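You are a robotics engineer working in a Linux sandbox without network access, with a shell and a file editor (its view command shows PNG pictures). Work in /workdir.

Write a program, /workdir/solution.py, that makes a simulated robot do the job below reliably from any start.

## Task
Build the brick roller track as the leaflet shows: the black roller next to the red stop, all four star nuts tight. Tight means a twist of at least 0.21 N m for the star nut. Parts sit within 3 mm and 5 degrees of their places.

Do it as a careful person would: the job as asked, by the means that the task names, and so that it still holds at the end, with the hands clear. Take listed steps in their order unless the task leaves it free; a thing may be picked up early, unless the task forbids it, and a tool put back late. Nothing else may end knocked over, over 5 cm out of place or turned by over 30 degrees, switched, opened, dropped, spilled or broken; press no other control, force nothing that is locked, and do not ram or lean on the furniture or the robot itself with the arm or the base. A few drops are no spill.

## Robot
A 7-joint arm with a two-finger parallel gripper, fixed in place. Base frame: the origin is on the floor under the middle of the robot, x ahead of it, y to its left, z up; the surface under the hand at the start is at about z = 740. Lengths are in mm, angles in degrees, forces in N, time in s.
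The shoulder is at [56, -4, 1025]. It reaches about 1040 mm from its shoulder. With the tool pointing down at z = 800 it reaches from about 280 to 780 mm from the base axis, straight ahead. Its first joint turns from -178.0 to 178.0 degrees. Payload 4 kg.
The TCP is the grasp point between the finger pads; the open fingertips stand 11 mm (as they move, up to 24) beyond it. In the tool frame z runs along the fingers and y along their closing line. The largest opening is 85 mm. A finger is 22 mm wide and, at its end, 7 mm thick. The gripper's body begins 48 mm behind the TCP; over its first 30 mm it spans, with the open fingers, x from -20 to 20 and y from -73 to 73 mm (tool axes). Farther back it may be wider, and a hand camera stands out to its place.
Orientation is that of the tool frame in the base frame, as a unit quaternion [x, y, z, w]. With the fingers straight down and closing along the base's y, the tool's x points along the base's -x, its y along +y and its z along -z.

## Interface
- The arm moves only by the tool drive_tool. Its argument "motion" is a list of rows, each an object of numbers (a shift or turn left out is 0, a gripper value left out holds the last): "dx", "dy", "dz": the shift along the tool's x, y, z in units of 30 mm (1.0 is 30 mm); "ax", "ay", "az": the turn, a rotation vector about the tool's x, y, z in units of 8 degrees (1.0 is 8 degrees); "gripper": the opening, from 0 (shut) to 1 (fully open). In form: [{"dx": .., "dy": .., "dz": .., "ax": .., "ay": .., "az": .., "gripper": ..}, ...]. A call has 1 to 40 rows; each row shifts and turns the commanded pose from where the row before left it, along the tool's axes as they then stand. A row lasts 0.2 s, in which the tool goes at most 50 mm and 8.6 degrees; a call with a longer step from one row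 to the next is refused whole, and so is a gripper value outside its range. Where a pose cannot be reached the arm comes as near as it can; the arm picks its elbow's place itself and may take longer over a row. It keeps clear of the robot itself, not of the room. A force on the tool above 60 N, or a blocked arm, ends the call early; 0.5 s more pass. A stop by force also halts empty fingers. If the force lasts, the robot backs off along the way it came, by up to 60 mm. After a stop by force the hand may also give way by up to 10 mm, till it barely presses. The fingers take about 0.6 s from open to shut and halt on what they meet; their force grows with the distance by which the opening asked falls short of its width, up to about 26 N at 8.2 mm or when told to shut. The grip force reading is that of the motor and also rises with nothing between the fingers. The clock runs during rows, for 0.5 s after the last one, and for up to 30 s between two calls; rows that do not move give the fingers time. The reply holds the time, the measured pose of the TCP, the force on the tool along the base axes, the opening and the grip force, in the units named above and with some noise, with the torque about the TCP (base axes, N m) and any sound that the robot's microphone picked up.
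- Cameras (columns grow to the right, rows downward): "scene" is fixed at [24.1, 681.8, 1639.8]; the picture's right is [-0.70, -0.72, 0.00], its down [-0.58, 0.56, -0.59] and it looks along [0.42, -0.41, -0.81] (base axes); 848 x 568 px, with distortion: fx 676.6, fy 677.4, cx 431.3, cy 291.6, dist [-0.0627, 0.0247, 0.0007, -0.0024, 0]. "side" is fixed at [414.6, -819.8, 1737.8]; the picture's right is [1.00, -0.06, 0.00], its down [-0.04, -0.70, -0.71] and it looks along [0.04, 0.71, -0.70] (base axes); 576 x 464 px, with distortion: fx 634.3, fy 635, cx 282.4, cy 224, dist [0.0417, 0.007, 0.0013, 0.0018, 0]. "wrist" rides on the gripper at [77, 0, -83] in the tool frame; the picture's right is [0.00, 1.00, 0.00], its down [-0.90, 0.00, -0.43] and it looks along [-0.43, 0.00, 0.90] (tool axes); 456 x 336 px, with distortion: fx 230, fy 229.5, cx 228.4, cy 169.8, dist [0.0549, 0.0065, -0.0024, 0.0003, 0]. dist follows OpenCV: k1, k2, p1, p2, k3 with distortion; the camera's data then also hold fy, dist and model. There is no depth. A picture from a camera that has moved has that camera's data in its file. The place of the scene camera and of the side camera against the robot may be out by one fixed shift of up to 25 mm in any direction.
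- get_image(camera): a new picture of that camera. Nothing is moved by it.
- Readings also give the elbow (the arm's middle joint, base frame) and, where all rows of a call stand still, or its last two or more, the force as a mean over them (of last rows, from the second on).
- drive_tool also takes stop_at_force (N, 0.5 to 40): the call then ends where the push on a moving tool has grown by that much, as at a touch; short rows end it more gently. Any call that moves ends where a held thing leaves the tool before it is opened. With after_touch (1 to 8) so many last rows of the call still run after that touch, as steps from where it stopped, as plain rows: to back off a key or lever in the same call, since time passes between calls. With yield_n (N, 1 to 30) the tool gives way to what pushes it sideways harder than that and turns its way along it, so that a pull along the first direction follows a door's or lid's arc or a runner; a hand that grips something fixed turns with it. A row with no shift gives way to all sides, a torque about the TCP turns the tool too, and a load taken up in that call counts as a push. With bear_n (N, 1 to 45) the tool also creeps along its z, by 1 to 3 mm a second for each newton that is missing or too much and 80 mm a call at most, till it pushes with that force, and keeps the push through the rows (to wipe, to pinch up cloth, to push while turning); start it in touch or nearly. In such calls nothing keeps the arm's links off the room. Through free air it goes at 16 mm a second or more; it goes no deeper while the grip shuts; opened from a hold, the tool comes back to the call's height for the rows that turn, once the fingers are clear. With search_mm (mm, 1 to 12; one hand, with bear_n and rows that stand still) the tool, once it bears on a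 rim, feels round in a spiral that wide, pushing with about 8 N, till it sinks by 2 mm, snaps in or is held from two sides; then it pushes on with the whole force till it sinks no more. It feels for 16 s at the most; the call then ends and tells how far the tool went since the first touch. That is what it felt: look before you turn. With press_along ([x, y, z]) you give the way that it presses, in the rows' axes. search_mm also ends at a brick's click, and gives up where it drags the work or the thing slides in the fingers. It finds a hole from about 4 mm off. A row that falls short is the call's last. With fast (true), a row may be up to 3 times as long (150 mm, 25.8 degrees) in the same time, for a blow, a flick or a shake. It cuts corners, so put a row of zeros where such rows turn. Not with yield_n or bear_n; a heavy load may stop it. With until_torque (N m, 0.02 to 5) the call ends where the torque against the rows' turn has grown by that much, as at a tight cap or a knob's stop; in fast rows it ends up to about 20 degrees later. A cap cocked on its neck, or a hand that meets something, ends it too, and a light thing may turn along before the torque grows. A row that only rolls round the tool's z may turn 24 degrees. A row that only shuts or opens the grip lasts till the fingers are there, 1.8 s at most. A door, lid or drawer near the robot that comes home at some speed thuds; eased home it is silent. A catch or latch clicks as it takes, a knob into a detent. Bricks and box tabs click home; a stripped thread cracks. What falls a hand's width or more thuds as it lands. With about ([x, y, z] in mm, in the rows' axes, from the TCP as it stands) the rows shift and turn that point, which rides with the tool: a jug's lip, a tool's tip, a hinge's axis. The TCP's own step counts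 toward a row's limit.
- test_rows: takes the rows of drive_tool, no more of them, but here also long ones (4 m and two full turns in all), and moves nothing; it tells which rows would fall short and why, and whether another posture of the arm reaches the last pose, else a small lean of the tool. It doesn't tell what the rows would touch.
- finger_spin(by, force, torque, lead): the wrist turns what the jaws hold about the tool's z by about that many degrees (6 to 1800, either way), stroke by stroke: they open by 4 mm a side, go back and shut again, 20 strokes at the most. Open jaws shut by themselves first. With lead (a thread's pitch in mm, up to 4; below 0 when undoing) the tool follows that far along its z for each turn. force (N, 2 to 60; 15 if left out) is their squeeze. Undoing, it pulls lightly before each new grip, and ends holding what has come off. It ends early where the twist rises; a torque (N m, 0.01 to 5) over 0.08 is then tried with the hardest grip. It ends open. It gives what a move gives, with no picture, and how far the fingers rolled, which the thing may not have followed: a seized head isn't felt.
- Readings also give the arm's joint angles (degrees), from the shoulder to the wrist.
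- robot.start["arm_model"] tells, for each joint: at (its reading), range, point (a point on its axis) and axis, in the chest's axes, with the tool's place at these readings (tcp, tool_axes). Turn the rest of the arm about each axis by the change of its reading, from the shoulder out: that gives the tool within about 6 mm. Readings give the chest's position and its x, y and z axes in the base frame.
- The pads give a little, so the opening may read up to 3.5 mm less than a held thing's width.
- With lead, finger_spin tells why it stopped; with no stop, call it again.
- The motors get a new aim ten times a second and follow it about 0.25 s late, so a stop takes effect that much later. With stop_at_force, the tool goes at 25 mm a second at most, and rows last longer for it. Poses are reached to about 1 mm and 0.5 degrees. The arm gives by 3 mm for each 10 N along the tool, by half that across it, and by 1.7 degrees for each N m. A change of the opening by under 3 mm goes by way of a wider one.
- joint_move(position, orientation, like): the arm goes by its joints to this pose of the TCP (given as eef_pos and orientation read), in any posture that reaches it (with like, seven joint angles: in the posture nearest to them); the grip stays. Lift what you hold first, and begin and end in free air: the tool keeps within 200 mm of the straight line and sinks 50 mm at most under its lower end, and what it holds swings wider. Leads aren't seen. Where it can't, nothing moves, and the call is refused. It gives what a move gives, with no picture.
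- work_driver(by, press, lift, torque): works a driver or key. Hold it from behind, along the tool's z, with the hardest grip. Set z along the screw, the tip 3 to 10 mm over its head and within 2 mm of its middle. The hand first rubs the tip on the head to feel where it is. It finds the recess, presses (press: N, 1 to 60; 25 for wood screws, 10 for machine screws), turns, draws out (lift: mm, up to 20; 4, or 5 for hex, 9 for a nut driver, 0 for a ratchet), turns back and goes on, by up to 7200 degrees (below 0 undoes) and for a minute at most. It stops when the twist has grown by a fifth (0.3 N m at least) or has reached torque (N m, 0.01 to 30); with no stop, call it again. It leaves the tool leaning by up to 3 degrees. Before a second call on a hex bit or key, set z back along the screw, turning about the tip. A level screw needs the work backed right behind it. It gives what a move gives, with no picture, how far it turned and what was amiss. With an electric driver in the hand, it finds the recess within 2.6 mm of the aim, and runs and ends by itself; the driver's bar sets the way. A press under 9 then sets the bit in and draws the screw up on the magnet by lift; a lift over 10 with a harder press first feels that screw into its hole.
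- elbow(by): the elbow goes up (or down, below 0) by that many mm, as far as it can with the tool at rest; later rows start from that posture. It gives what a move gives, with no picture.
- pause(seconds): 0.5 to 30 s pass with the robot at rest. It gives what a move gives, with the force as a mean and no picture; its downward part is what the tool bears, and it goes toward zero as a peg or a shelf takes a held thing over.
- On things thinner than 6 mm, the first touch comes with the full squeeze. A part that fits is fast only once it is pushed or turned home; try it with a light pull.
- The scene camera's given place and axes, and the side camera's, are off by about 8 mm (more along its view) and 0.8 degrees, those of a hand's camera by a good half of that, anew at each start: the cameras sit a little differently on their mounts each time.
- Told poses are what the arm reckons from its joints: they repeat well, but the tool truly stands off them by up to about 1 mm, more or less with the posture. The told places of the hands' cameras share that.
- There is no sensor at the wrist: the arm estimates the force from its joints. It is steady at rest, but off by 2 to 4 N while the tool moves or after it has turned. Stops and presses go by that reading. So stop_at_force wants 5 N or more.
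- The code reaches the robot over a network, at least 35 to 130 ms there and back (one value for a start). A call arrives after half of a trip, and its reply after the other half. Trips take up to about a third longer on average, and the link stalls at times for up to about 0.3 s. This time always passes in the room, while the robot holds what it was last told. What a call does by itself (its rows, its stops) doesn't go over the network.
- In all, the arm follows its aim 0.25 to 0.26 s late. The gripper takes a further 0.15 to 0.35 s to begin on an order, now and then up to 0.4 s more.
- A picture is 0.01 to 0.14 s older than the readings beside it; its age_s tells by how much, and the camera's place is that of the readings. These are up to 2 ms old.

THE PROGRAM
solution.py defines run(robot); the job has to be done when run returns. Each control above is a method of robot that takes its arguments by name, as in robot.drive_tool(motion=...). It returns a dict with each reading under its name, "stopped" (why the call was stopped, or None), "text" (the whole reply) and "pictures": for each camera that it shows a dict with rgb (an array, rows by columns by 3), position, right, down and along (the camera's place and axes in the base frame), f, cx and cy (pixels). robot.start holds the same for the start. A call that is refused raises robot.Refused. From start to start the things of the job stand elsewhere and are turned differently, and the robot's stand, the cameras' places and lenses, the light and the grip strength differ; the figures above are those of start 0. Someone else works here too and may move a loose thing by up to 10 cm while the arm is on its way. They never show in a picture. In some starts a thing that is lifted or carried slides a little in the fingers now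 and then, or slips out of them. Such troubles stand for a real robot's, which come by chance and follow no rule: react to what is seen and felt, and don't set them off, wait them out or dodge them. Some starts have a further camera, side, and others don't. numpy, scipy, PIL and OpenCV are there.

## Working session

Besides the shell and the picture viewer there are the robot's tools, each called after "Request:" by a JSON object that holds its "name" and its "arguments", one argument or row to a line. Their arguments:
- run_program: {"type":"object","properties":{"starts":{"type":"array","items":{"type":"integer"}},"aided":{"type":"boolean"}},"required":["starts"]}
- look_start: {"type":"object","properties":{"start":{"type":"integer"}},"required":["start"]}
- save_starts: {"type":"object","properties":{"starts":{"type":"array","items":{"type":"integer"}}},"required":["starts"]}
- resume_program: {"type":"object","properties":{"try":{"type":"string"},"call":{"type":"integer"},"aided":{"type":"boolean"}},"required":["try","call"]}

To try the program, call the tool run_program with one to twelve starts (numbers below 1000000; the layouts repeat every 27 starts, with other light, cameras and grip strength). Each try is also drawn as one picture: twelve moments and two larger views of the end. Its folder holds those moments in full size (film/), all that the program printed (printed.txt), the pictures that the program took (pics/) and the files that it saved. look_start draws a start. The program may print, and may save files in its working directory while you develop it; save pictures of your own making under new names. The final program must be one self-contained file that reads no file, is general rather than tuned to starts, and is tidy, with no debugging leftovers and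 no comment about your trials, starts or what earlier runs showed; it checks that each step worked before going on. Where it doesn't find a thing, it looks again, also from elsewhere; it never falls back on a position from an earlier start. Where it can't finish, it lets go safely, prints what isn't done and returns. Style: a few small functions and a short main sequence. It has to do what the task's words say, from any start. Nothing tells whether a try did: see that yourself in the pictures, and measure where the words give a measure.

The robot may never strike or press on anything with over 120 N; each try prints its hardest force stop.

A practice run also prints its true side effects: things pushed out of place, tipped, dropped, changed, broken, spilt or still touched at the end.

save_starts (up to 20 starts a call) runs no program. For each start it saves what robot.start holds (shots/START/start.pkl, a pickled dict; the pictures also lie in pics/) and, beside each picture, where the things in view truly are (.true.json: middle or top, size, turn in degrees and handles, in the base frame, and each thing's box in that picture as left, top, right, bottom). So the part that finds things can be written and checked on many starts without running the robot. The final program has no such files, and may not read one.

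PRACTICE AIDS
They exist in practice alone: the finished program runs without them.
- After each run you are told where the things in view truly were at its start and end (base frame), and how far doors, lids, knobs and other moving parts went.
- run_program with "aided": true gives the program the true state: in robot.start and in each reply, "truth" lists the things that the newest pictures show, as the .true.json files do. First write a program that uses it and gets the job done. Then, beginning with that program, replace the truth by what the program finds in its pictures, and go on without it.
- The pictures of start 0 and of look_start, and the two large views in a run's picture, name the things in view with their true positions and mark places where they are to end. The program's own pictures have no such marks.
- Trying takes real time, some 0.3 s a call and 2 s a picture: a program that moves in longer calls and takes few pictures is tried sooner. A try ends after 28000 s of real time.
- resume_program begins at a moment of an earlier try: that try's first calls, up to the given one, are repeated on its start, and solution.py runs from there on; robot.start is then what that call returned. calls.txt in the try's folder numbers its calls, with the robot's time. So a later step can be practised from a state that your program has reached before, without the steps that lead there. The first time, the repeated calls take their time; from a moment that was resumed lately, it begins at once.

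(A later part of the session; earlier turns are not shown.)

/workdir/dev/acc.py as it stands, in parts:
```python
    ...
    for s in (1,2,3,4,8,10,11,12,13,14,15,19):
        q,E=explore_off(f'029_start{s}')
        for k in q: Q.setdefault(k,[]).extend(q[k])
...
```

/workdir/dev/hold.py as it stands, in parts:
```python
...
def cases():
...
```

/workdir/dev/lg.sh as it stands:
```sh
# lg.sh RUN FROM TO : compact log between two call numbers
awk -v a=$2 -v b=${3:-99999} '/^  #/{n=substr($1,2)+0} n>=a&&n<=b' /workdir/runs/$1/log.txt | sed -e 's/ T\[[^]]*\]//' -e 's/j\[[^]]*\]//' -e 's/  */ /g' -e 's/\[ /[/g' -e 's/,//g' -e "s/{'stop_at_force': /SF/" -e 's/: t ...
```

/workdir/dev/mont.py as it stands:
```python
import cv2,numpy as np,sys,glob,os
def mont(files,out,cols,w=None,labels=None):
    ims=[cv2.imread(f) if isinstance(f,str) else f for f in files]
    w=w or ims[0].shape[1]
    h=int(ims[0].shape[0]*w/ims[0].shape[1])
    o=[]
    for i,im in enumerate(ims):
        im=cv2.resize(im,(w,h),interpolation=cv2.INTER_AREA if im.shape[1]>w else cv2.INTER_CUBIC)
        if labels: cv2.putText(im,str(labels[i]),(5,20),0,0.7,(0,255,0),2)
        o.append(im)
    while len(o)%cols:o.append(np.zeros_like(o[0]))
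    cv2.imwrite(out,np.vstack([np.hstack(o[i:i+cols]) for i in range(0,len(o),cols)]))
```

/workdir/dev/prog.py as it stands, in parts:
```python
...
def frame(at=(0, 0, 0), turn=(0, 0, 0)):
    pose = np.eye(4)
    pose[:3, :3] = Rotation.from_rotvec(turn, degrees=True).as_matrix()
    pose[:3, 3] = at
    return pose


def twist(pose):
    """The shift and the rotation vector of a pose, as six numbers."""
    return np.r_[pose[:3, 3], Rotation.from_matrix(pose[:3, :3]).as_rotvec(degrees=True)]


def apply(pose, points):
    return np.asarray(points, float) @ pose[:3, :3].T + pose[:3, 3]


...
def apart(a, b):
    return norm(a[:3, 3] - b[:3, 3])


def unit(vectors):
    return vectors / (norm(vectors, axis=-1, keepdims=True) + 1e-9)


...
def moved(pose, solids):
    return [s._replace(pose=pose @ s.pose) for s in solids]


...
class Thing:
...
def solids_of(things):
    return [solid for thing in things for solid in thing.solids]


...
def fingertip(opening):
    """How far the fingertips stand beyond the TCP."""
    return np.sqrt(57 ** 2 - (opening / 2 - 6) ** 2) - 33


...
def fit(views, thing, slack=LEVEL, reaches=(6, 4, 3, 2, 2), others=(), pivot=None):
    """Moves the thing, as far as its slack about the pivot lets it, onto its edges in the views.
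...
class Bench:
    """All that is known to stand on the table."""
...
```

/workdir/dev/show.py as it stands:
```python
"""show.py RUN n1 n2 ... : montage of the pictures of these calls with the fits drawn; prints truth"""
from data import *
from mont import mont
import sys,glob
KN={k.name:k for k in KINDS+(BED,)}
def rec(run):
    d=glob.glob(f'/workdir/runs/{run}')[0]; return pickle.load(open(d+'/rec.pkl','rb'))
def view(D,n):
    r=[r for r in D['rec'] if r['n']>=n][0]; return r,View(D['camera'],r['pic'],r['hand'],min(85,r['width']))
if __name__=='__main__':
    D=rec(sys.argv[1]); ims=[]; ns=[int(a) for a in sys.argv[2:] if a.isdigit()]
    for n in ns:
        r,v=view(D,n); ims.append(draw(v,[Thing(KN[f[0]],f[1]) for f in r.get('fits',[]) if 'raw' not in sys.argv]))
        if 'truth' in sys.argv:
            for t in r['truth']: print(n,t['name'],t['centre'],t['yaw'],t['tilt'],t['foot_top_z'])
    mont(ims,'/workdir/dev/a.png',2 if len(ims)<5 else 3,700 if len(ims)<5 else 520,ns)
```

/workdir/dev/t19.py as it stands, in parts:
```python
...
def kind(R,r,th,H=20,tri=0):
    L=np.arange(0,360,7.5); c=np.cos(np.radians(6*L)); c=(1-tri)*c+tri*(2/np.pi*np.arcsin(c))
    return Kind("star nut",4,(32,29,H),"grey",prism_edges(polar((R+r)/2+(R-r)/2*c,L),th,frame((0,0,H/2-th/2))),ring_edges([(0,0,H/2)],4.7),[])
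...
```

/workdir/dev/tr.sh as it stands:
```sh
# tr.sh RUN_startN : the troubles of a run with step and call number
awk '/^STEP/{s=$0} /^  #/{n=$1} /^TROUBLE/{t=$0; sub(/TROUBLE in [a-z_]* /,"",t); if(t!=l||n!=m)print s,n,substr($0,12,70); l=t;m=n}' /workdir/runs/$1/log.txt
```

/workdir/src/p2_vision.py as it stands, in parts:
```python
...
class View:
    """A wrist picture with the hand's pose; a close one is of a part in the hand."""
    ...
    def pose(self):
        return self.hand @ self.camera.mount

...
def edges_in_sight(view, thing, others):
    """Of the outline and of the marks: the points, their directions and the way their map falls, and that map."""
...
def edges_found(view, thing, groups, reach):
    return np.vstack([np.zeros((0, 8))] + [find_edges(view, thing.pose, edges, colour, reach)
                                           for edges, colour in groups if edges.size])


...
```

```bash
cd /workdir/dev; cat > hold2.py <<'E'
from hold import *
C=cases()
for c in C:
    for n,pic,hand,w,t in c['pics'][:6]:
        if t is None: continue
        v=View(c['camera'],pic,hand,w,True); th=Thing(KN[c['name']],hand@c['hold']); b=th.pose
        pads=hand@frame((0,0,fingertip(w)-10))
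        q0=fit([v],Thing(th.kind,b),(.3,.5,.5,0,.3,.3),(4,2,2),pivot=pads)
        q=fit([v],th,(1,.5,3,0,2,.3),(10,6,4,2,2),pivot=pads)
        d=twist(inv(pads)@th.pose@inv(b)@pads)
        e0=pads[:3,:3].T@(t['centre']-b[:3,3])
        if norm(e0)>10 or q<.4: continue
        rel=t['tilt']; pred=np.degrees(np.arcsin(abs(b[2,0]))); est=np.degrees(np.arcsin(abs(th.pose[2,0])))
        if norm(e0[[0,2]])>3.3 or abs(d[2])+abs(np.radians(d[4]))*th.kind.size[0]/2>2.5 or abs(pred-rel)>1.5: print('   ',c['run'],n,c['name'],'tilt %.0f'%np.degrees(np.arcsin(hand[2,0])),'true',e0[[0,2]].round(1),rel,'pred %.1f est %.1f'%(pred,est),d[[0,2,4]].round(1),'q%.2f->%.2f'%(q0,q))
E
python3 hold2.py
```

```text
    1 54 side plate tilt 10 true [ 0.1 -0.3] 0 pred 0.0 est 2.9 [-0.2  4.5  2.9] q0.79->0.72
    1 88 side plate tilt 25 true [0.2 0.9] 0 pred 0.3 est 0.5 [-0.1  0.4  0.8] q0.95->0.96
    1 238 keeper bar tilt 15 true [ 0.2 -0.3] 0 pred 0.1 est 0.3 [-0.1  1.6 -0.4] q1.00->1.00
    2 104 side plate tilt 10 true [ 0.1 -1. ] 0 pred 0.1 est 0.4 [ 0.2 -1.2  0.5] q0.76->0.75
    2 111 side plate tilt 10 true [-0.4  0.2] 0 pred 0.2 est 0.4 [ 0.2 -1.1  0.6] q0.76->0.75
    2 281 keeper bar tilt 35 true [-0.1  0.8] 4 pred 0.2 est 3.2 [ 0.6 -1.2  3.1] q0.32->0.83
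    2 283 keeper bar tilt 35 true [-0.1  0.8] 4 pred 0.2 est 3.0 [ 0.6 -1.2  3.1] q0.33->0.83
    2 290 keeper bar tilt 32 true [0.1 1.1] 0 pred 3.2 est 0.6 [ 0.4 -1.5  2.6] q0.33->0.79
    2 392 guide rail tilt 7 true [0.2 0.4] 3 pred 3.0 est 2.3 [ 0.  -1.   0.7] q0.71->0.91
    3 374 guide rail tilt 6 true [-1.4 -0.9] 0 pred 3.6 est 2.3 [ 0.  -2.3  1.3] q0.35->0.63
    3 376 guide rail tilt 6 true [-0.6 -0.3] 0 pred 3.6 est 2.4 [ 0.  -2.4  1.2] q0.35->0.63
    3 380 guide rail tilt 4 true [-0.8 -1.1] 3 pred 6.1 est 4.7 [ 0.  -2.5  1.5] q0.39->0.70
    3 383 guide rail tilt 4 true [-1.3 -0.7] 0 pred 5.9 est 4.2 [ 0.1 -3.5  1.6] q0.23->0.57
    3 488 guide rail tilt 45 true [-1.2 -3.4] 0 pred 0.3 est 0.3 [ 0.1 -0.9 -0.6] q0.91->0.91
    3 490 guide rail tilt 46 true [-1.5 -3.1] 0 pred 0.5 est 0.1 [ 0.1 -1.  -0.6] q0.91->0.93
    3 493 guide rail tilt 46 true [-1.1 -3. ] 1 pred 0.5 est 0.5 [ 0.  -0.8 -1.1] q0.79->0.90
    3 495 guide rail tilt 46 true [-0.9 -3.1] 0 pred 0.8 est 0.3 [ 0.  -0.8 -1.1] q0.85->0.90
    4 468 guide rail tilt 45 true [0.5 0.4] 0 pred 0.2 est 0.3 [ 0.1  1.4 -0.5] q0.96->0.96
    8 122 end stop tilt 10 true [-0.1  3.8] 0 pred 0.1 est 0.3 [-0.7  3.9 -0.2] q0.59->1.00
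    8 125 end stop tilt 10 true [-0.7  3.9] 0 pred 0.4 est 0.2 [-0.7  3.9 -0.2] q0.56->1.00
    8 364 keeper bar tilt 15 true [ 0.3 -1.1] 3 pred 0.4 est 1.4 [ 0.  -0.9  1. ] q0.79->0.76
    8 366 keeper bar tilt 15 true [ 0.6 -0.9] 3 pred 0.2 est 0.9 [ 0.  -1.2  1.1] q0.63->0.68
    8 372 keeper bar tilt 12 true [ 0.6 -0.5] 1 pred 2.6 est 1.5 [ 0.  -1.1  1.1] q0.79->0.79
    8 374 keeper bar tilt 13 true [ 0.3 -0.6] 0 pred 2.4 est 1.5 [ 0.  -1.2  0.9] q0.84->0.84
    10 292 spacer tilt 10 true [ 1.  -0.2] 2 pred 0.4 est 0.8 [0.1 0.1 0.5] q0.74->0.77
    10 425 guide rail tilt 7 true [ 0.4 -0.3] 0 pred 2.5 est 1.0 [ 0.  -1.5  1.5] q0.55->0.97
    10 427 guide rail tilt 7 true [ 0.3 -0.1] 1 pred 2.7 est 1.3 [ 0.  -1.7  1.5] q0.74->0.97
    10 430 guide rail tilt 5 true [0.1 0.4] 3 pred 4.8 est 3.3 [ 0.  -1.5  1.5] q0.74->1.00
    10 433 guide rail tilt 5 true [0.1 0.2] 0 pred 5.0 est 2.6 [ 0.  -3.4  2.3] q0.42->0.97
    10 535 guide rail tilt 45 true [-1.2  2.7] 0 pred 0.3 est 0.6 [-0.1  1.  -1. ] q0.98->0.98
    10 541 guide rail tilt 46 true [-1.2  2.3] 0 pred 1.2 est 0.3 [-0.1  1.1 -1.6] q0.60->1.00
    10 544 guide rail tilt 46 true [-1.4  2.3] 0 pred 1.4 est 0.6 [-0.1  0.9 -2. ] q0.55->0.96
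    10 547 guide rail tilt 46 true [-0.2  1.4] 0 pred 1.3 est 0.3 [-0.   0.3 -1.6] q0.70->0.95
    10 550 guide rail tilt 46 true [-0.5  1.4] 0 pred 1.4 est 0.2 [-0.   0.3 -1.6] q0.70->0.95
    11 63 side plate tilt 10 true [-0.5 -0.5] 0 pred 0.2 est 1.2 [ 0.6 -0.8  1.4] q0.89->0.93
    11 67 side plate tilt 10 true [-0.4 -0.2] 0 pred 0.1 est 1.0 [ 0.5 -0.6  1.1] q0.91->0.89
    12 112 side plate tilt 10 true [0.5 1.1] 0 pred 0.3 est 0.2 [-0.2  1.2  0.5] q0.88->0.95
    12 410 keeper bar tilt 35 true [ 0.6 -0.1] 0 pred 0.3 est 0.1 [ 0.2  2.7 -0.2] q0.96->0.97
    12 413 keeper bar tilt 35 true [0.8 4.9] 1 pred 0.1 est 0.4 [ 0.1  1.1 -0.5] q0.75->0.75
    12 416 keeper bar tilt 35 true [1.2 4.9] 0 pred 0.1 est 0.4 [0.2 1.  0.3] q0.75->0.78
    12 418 keeper bar tilt 35 true [1.4 4.8] 0 pred 0.1 est 0.3 [0.2 0.9 0.3] q0.75->0.78
    12 422 keeper bar tilt 35 true [0.7 4.9] 0 pred 0.2 est 0.2 [0.3 0.8 0.4] q0.74->0.75
    12 424 keeper bar tilt 35 true [0.5 4.8] 0 pred 0.2 est 0.2 [0.3 0.8 0.4] q0.74->0.77
    12 596 guide rail tilt 55 true [0.6 1.3] 0 pred 0.1 est 0.3 [-0.   1.7 -0.4] q1.00->1.00
    12 599 guide rail tilt 55 true [-0.6  8.4] 1 pred 0.0 est 0.5 [ 0.1  2.  -0.5] q1.00->1.00
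    12 605 guide rail tilt 55 true [-0.6  7.9] 0 pred 0.2 est 0.3 [0.2 1.9 0.1] q1.00->1.00
    12 607 guide rail tilt 55 true [-0.6  7.9] 0 pred 0.1 est 0.4 [0.2 1.9 0.3] q1.00->1.00
    12 614 guide rail tilt 56 true [-0.4  8.1] 1 pred 0.6 est 0.5 [ 0.2  2.  -0.2] q1.00->1.00
    12 616 guide rail tilt 55 true [-0.2  8.3] 0 pred 0.3 est 0.4 [0.1 1.7 0.1] q1.00->1.00
    12 763 guide rail tilt 45 true [-0.7 -1.6] 0 pred 0.2 est 0.0 [ 0.1 -2.   0.2] q1.00->1.00
    12 766 guide rail tilt 45 true [-0.3 -0.1] 0 pred 0.0 est 0.1 [ 0.1 -2.1  0.2] q1.00->1.00
    12 769 guide rail tilt 45 true [-1.  -0.3] 0 pred 0.1 est 0.0 [ 0.1 -2.2  0.1] q1.00->1.00
    14 388 guide rail tilt 8 true [-1.   0.2] 2 pred 1.6 est 1.0 [ 0.  -1.2  0.6] q0.81->0.97
```

```bash
cd /workdir/dev; for s in 1 2 3 4 8 10 11 12 13 14 15 19; do echo "== $s unwinds $(grep -c UNWIND ../runs/029_start$s/log.txt) tests $(grep -c ' test ' ../runs/029_start$s/log.txt) calls $(grep '^  #' ../runs/029_start$s/log.txt | tail -1 | cut -c1-22)"; sh tr.sh 029_start$s | cut -c1-120 | head -8; done; sh lg.sh 029_start10 640 660 | cut -c1-170
```

```text
== 1 unwinds 2 tests 0 calls   #871 3 t1610 [649.6,
STEP 273 spacer 1 #278 look_closely the spacer is not where it was seen
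== 2 unwinds 1 tests 0 calls   #843 3 t1552 [549.6,
== 3 unwinds 16 tests 0 calls   #874 8 t1092 [551.8,
STEP 357 front guide rail #388 press_home the guide rail does not go down
STEP 357 front guide rail #550 press_home the guide rail does not go down
STEP 357 front guide rail #633 fetch no guide rail was found
STEP 357 front guide rail #714 fetch no guide rail was found
STEP 357 front guide rail #794 fetch no guide rail was found
STEP 357 front guide rail #874 fetch no guide rail was found
STEP 357 front guide rail #874 persist too many tries
== 4 unwinds 5 tests 0 calls   #1002 3 t1852 [549.2
STEP 276 rear keeper bar #288 travel stopped in row 9: the held thing left the tool; the commanded p
STEP 475 star nut 1 #479 look_closely the star nut is not where it was seen
STEP 735 star nut 3 #747 travel stopped in row 15: the held thing left the tool; the commanded 
== 8 unwinds 16 tests 0 calls   #718 8 t963 [550.6, 
STEP 233 front keeper bar #261 press_home the keeper bar does not go down
STEP 233 front keeper bar #396 press_home the keeper bar does not go down
STEP 233 front keeper bar #478 fetch no keeper bar was found
STEP 233 front keeper bar #558 fetch no keeper bar was found
STEP 233 front keeper bar #638 fetch no keeper bar was found
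STEP 233 front keeper bar #718 fetch no keeper bar was found
STEP 233 front keeper bar #718 persist too many tries
== 10 unwinds 9 tests 0 calls   #659 4 t874 [426.6, 
STEP 361 front guide rail #370 pick stopped in row 5: the held thing left the tool; the commanded pos
STEP 361 front guide rail #438 press_home the guide rail does not go down
STEP 361 front guide rail #549 press_home the guide rail does not go down
STEP 361 front guide rail #653 unwind the held thing left the tool; the commanded pose is now the mea
STEP 361 front guide rail #656 free_hand the arm fell short of its way
STEP 361 front guide rail #659 free_hand the arm fell short of its way
STEP 361 front guide rail #659 persist too many tries
== 11 unwinds 6 tests 0 calls   #728 15 t1049 [693.4
STEP 361 front guide rail #365 look_closely the guide rail is not where it was seen
STEP 555 star nut 2 #557 travel stopped in row 13: the force on the tool passed its limit at 60
STEP 555 star nut 2 #560 free_hand stopped in row 2: the arm was blocked (hand on something out
STEP 555 star nut 2 #602 travel stopped in row 14: the arm was blocked (hand on something outsi
STEP 555 star nut 2 #644 travel stopped in row 13: the arm was blocked; the commanded pose is n
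STEP 555 star nut 2 #686 travel stopped in row 13: the arm was blocked (hand on something outsi
STEP 555 star nut 2 #728 travel stopped in row 13: the force on the tool passed its limit at 60
STEP 555 star nut 2 #728 persist too many tries
== 12 unwinds 22 tests 0 calls   #1564 8 t2217 [550.2
STEP 239 roller 5 #251 travel stopped in row 1: the held thing left the tool; the commanded p
STEP 308 front keeper bar #331 enter the track bed is not where it was seen
STEP 586 rear guide rail #710 enter the guide rail does not go onto its seat
STEP 991 star nut 3 #1003 travel stopped in row 10: the held thing left the tool; the commanded 
STEP 1189 star nut 4 #1188 fetch no star nut was found
STEP 1189 star nut 4 #1264 fetch no star nut was found
STEP 1189 star nut 4 #1339 fetch no star nut was found
STEP 1189 star nut 4 #1414 fetch no star nut was found
== 13 unwinds 1 tests 0 calls   #835 3 t1534 [606.9,
== 14 unwinds 1 tests 0 calls   #842 3 t1527 [499.7,
== 15 unwinds 6 tests 0 calls   #456 17 t596 [550.5,
STEP 257 rear keeper bar #257 fetch the keeper bar cannot be taken where it lies
STEP 257 rear keeper bar #296 fetch the keeper bar cannot be taken where it lies
STEP 257 rear keeper bar #336 fetch the keeper bar cannot be taken where it lies
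STEP 257 rear keeper bar #376 fetch the keeper bar cannot be taken where it lies
STEP 257 rear keeper bar #416 fetch the keeper bar cannot be taken where it lies
STEP 257 rear keeper bar #456 fetch the keeper bar cannot be taken where it lies
STEP 257 rear keeper bar #456 persist too many tries
== 19 unwinds 4 tests 0 calls   #986 3 t1725 [599.7,
STEP 178 roller 3 #190 travel stopped in row 1: the held thing left the tool; the commanded p
STEP 351 spacer 2 #363 travel stopped in row 7: the held thing left the tool; the commanded p
STEP 511 star nut 1 #523 travel stopped in row 24: the held thing left the tool; the commanded 
 #640 8 t847 [550.5 -344.4 1079.8] F[1.6 -0.2 0.1] w85.2 
STOCK 4.2s [('rail' 495 -204 747 20) (' nut' 374 795 750 -6) (' nut' 633 -74 750 26) (' nut' 503 -90 750 0) (' nut' 589 802 750 26)]
 plan 0.0s guide rail [494.55 -204.21 747. ] cost -18 tilt 45/45 swing 0 head -340/-89 hold [-6.96 0. 20.89]
 #643 20 t856 [505.9 -200.5 836.7] F[1.4 1.8 0.0] w30.4 
 fit rail q0.97 d [-0.1 0.9 0. 0. 0. 0. ] at [494.4 -203.3 747. ] 19.6 err [-0.6 0.7 0. ]
 #645 3 t858 [503.3 -199.8 796.6] F[-0.9 0.7 -0.7] w30.4 
 fit rail q0.97 d [-0.2 -0.1 0. 0. 0. -0.1] at [494.3 -203.4 747. ] 19.5 err [-0.7 0.6 0. ]
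 #647 4 t860 [503.8 -200.6 767.0] F[1.6 0.7 1.2] w30.4 SF12} 
 fit rail q0.98 d [-0.3 -0.2 0. 0. 0. 0. ] at [494. -203.6 747. ] 19.5 err [-1. 0.4 0. ]
 #649 1 t862 [503.9 -200.6 767.1] F[1.2 0.5 1.0] w17.9 
 #650 5 t863 [504.1 -200.1 806.8] F[1.9 -1.8 0.0] w17.9 
 fit rail hand q0.82 d [-0. -0.1 0.8 -0. -0.4 -0.1] at [494.4 -203.6 787.5] 19.4 err [-0.6 0.4 0.5]
UNWIND
 #652 6 t866 [503.1 -199.6 1001.9] F[0.4 0.8 0.4] w17.9 
 #653 joint_move t868 [427.5 -202.2 1270.3] F[-0.4 0.7 2.8] w0.0 the held thing left the tool; the commanded pose is now the measured one
TROUBLE in unwind the held thing left the tool; the commanded pose is now the measured one
TROUBLE in travel the held thing left the tool; the commanded pose is now the measured one
 #654 1 t869 [428.8 -202.0 1268.8] F[2.2 1.0 0.7] w0.0 
 #655 1 t870 [428.9 -202.0 1268.8] F[2.2 0.8 0.9] w8.1 
 #656 4 t871 [428.4 -200.8 1272.8] F[2.9 0.2 0.4] w8.1 
TROUBLE in free_hand the arm fell short of its way
 #657 1 t872 [428.5 -200.8 1272.6] F[2.7 0.0 0.3] w8.1 
 #658 1 t873 [428.6 -200.9 1273.6] F[2.0 0.1 0.8] w16.0 
 #659 4 t874 [426.6 -199.7 1282.8] F[1.2 -0.2 0.2] w16.0 
TROUBLE in free_hand the arm fell short of its way
TROUBLE in persist too many tries
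```

```bash
cd /workdir/dev; cat > cl.py <<'E'
"""statistics of close looks and of check_track on recorded runs"""
from show import *
J={};EN={};T=[]
for s in (1,2,3,4,8,10,11,12,13,14,15,19):
    D=rec(f'029_start{s}'); k=0; ns=sorted(D['states'])
    for r in D['rec']:
        f=r.get('fits',[]); st=[n for n in ns if n<r['n']]
        if not st: continue
        bp,top,room,loose,seated=pickle.loads(D['states'][st[-1]])[1:]
        b=Bench(Thing(BED,bp),top,room); b.loose=[Thing(KN[n],p,x) for n,p,x in loose]; b.seated=[Thing(KN[n],p,x) for n,p,x in seated]
        v=View(D['camera'],r['pic'],r['hand'],min(85,r['width']))
        if len(f)==1 and f[0][0]!='track bed' and f[0][1][2,3]<777 and r['width']>KN[f[0][0]].size[1]+6:
            name,p,p0,q=f[0]; kind=KN[name]; k+=1
            ends=np.array([(1,0,0),(-1,0,0)])*max(0,kind.size[0]/2-15)
            jump=norm(apply(p,ends)-apply(p0,ends),axis=1).max()
            J.setdefault(min(k,3),[]).append((round(jump,1),s,r['n'],name))
            th=Thing(kind,p); e=edges_found(v,th,edges_in_sight(v,th,solids_of(t for t in b.track+b.loose if apart(t.pose,p)>14)),2)
            c=e[np.abs(unit(e[:,3:6])@p[:3,0])>.5]
            if kind.size[0]>40: EN.setdefault((name,min(k,3)),[]).append((round(np.mean(np.abs(c[:,6])<1.2),2) if len(c) else -1,len(c),s,r['n']))
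        else:
            k=0
            if len(f)==1 and 5<r['width']<33 and f[0][0]!='track bed' and abs(apply(inv(bp),f[0][1][:3,3])[:2]).max()<150 and abs(apply(inv(bp),f[0][1][:3,3])[1])<70 and f[0][1][2,3]>770:
                row=[]
                for d in((0,0,0),(12,5,0),(-25,30,0),(50,-20,0),(0,40,0)):
                    tr=[Thing(t.kind,frame(d)@t.pose) for t in b.track]; sc=[]
                    for t in tr:
                        if t.kind in(BED,PLATE):
                            e=edges_found(v,t,edges_in_sight(v,t,solids_of(x for x in tr if x is not t)+moved(f[0][1],KN[f[0][0]].solids)),3)
                            if len(e)>30: sc.append(np.mean(np.abs(e[:,6])<2.5))
                    row.append(max(sc,default=np.nan))
                T.append(row+[s,r['n']])
for k in J: print(k,len(J[k]),sorted(J[k])[-6:])
for k in sorted(EN): print(k,len(EN[k]),'none',sum(e[1]<6 for e in EN[k]),[(float(a),*b) for a,*b in sorted(e for e in EN[k] if e[1]>=6)[:4]])
T=np.array(T); print(len(T),np.isnan(T[:,0]).sum()); print(T[np.argsort(T[:,0])[:8]]); print(np.nanpercentile(T[:,:5],[1,10,50,90],axis=0))
E
python3 cl.py 2>&1 | sed 's/np.float64//g'
```

```text
1 224 [((3.0), 2, 738, 'star nut'), ((3.0), 12, 403, 'keeper bar'), ((3.1), 1, 207, 'roller'), ((3.6), 2, 358, 'spacer'), ((3.6), 12, 1083, 'star nut'), ((4.1), 12, 589, 'guide rail')]
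2 224 [((1.6), 12, 204, 'roller'), ((1.7), 10, 527, 'guide rail'), ((1.8), 12, 244, 'roller'), ((1.8), 14, 214, 'roller'), ((2.3), 1, 209, 'roller'), ((4.3), 8, 238, 'keeper bar')]
3 221 [((1.4), 12, 294, 'roller'), ((1.5), 3, 181, 'roller'), ((1.5), 19, 256, 'roller'), ((1.9), 10, 199, 'roller'), ((2.0), 10, 219, 'roller'), ((2.9), 10, 529, 'guide rail')]
('end stop', 1) 12 none 0 [(1.0, 34, 3, 115), (1.0, 34, 4, 132), (1.0, 34, 8, 112), (1.0, 34, 12, 119)]
('end stop', 2) 12 none 0 [(0.94, 34, 14, 114), (0.98, 48, 2, 120), (0.98, 48, 11, 114), (1.0, 34, 3, 117)]
('end stop', 3) 12 none 0 [(0.96, 48, 4, 136), (0.98, 48, 2, 122), (0.98, 48, 15, 118), (1.0, 31, 8, 116)]
('guide rail', 1) 24 none 7 [(0.78, 18, 4, 458), (0.83, 18, 2, 399), (0.83, 18, 13, 398), (0.94, 18, 10, 525)]
('guide rail', 2) 24 none 10 [(0.78, 18, 3, 477), (0.89, 18, 2, 401), (0.89, 18, 12, 758), (1.0, 18, 1, 427)]
('guide rail', 3) 23 none 9 [(0.78, 18, 12, 760), (0.83, 18, 3, 479), (0.89, 18, 2, 403), (0.89, 18, 4, 462)]
('keeper bar', 1) 25 none 3 [(1.0, 7, 1, 231), (1.0, 7, 4, 258), (1.0, 7, 12, 311), (1.0, 7, 12, 377)]
('keeper bar', 2) 25 none 12 [(0.0, 11, 8, 238), (1.0, 7, 14, 234), (1.0, 17, 1, 257), (1.0, 17, 2, 266)]
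('keeper bar', 3) 25 none 14 [(1.0, 14, 3, 263), (1.0, 14, 10, 263), (1.0, 14, 19, 317), (1.0, 17, 1, 259)]
('roller', 1) 62 none 0 [(0.4, 20, 1, 207), (0.4, 20, 14, 212), (0.5, 20, 1, 166), (0.5, 20, 1, 186)]
('roller', 2) 62 none 0 [(0.4, 20, 3, 179), (0.4, 20, 3, 220), (0.45, 20, 3, 199), (0.45, 20, 4, 154)]
('roller', 3) 62 none 0 [(0.25, 12, 10, 138), (0.25, 12, 11, 136), (0.29, 14, 4, 156), (0.31, 13, 19, 276)]
('side plate', 1) 25 none 0 [(0.68, 38, 19, 94), (0.68, 40, 3, 53), (0.79, 38, 2, 94), (0.82, 38, 12, 95)]
('side plate', 2) 25 none 0 [(0.6, 35, 12, 79), (0.67, 27, 19, 96), (0.7, 20, 1, 83), (0.78, 27, 2, 96)]
('side plate', 3) 25 none 0 [(0.35, 20, 19, 98), (0.54, 28, 12, 81), (0.68, 22, 14, 95), (0.71, 21, 8, 95)]
418 171
[[  0.26   0.03   0.1    0.13   0.46  12.   332.  ]
 [  0.38   0.06   0.19   0.13   0.51  12.   325.  ]
 [  0.45   0.     0.01   0.09   0.67  12.    56.  ]
 [  0.51   0.06   0.16   0.07   0.56  12.   327.  ]
 [  0.57   0.02   0.07   0.1    0.16   3.   108.  ]
 [  0.59   0.     0.21   0.     0.57   3.   128.  ]
 [  0.64   0.05   0.07   0.07   0.26   3.   101.  ]
 [  0.73   0.06   0.14   0.08   0.34   8.   246.  ]]
[[0.48 0.   0.   0.   0.  ]
 [0.83 0.   0.   0.   0.16]
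 [1.   0.   0.05 0.03 0.65]
 [1.   0.08 0.29 0.12 0.87]]
```

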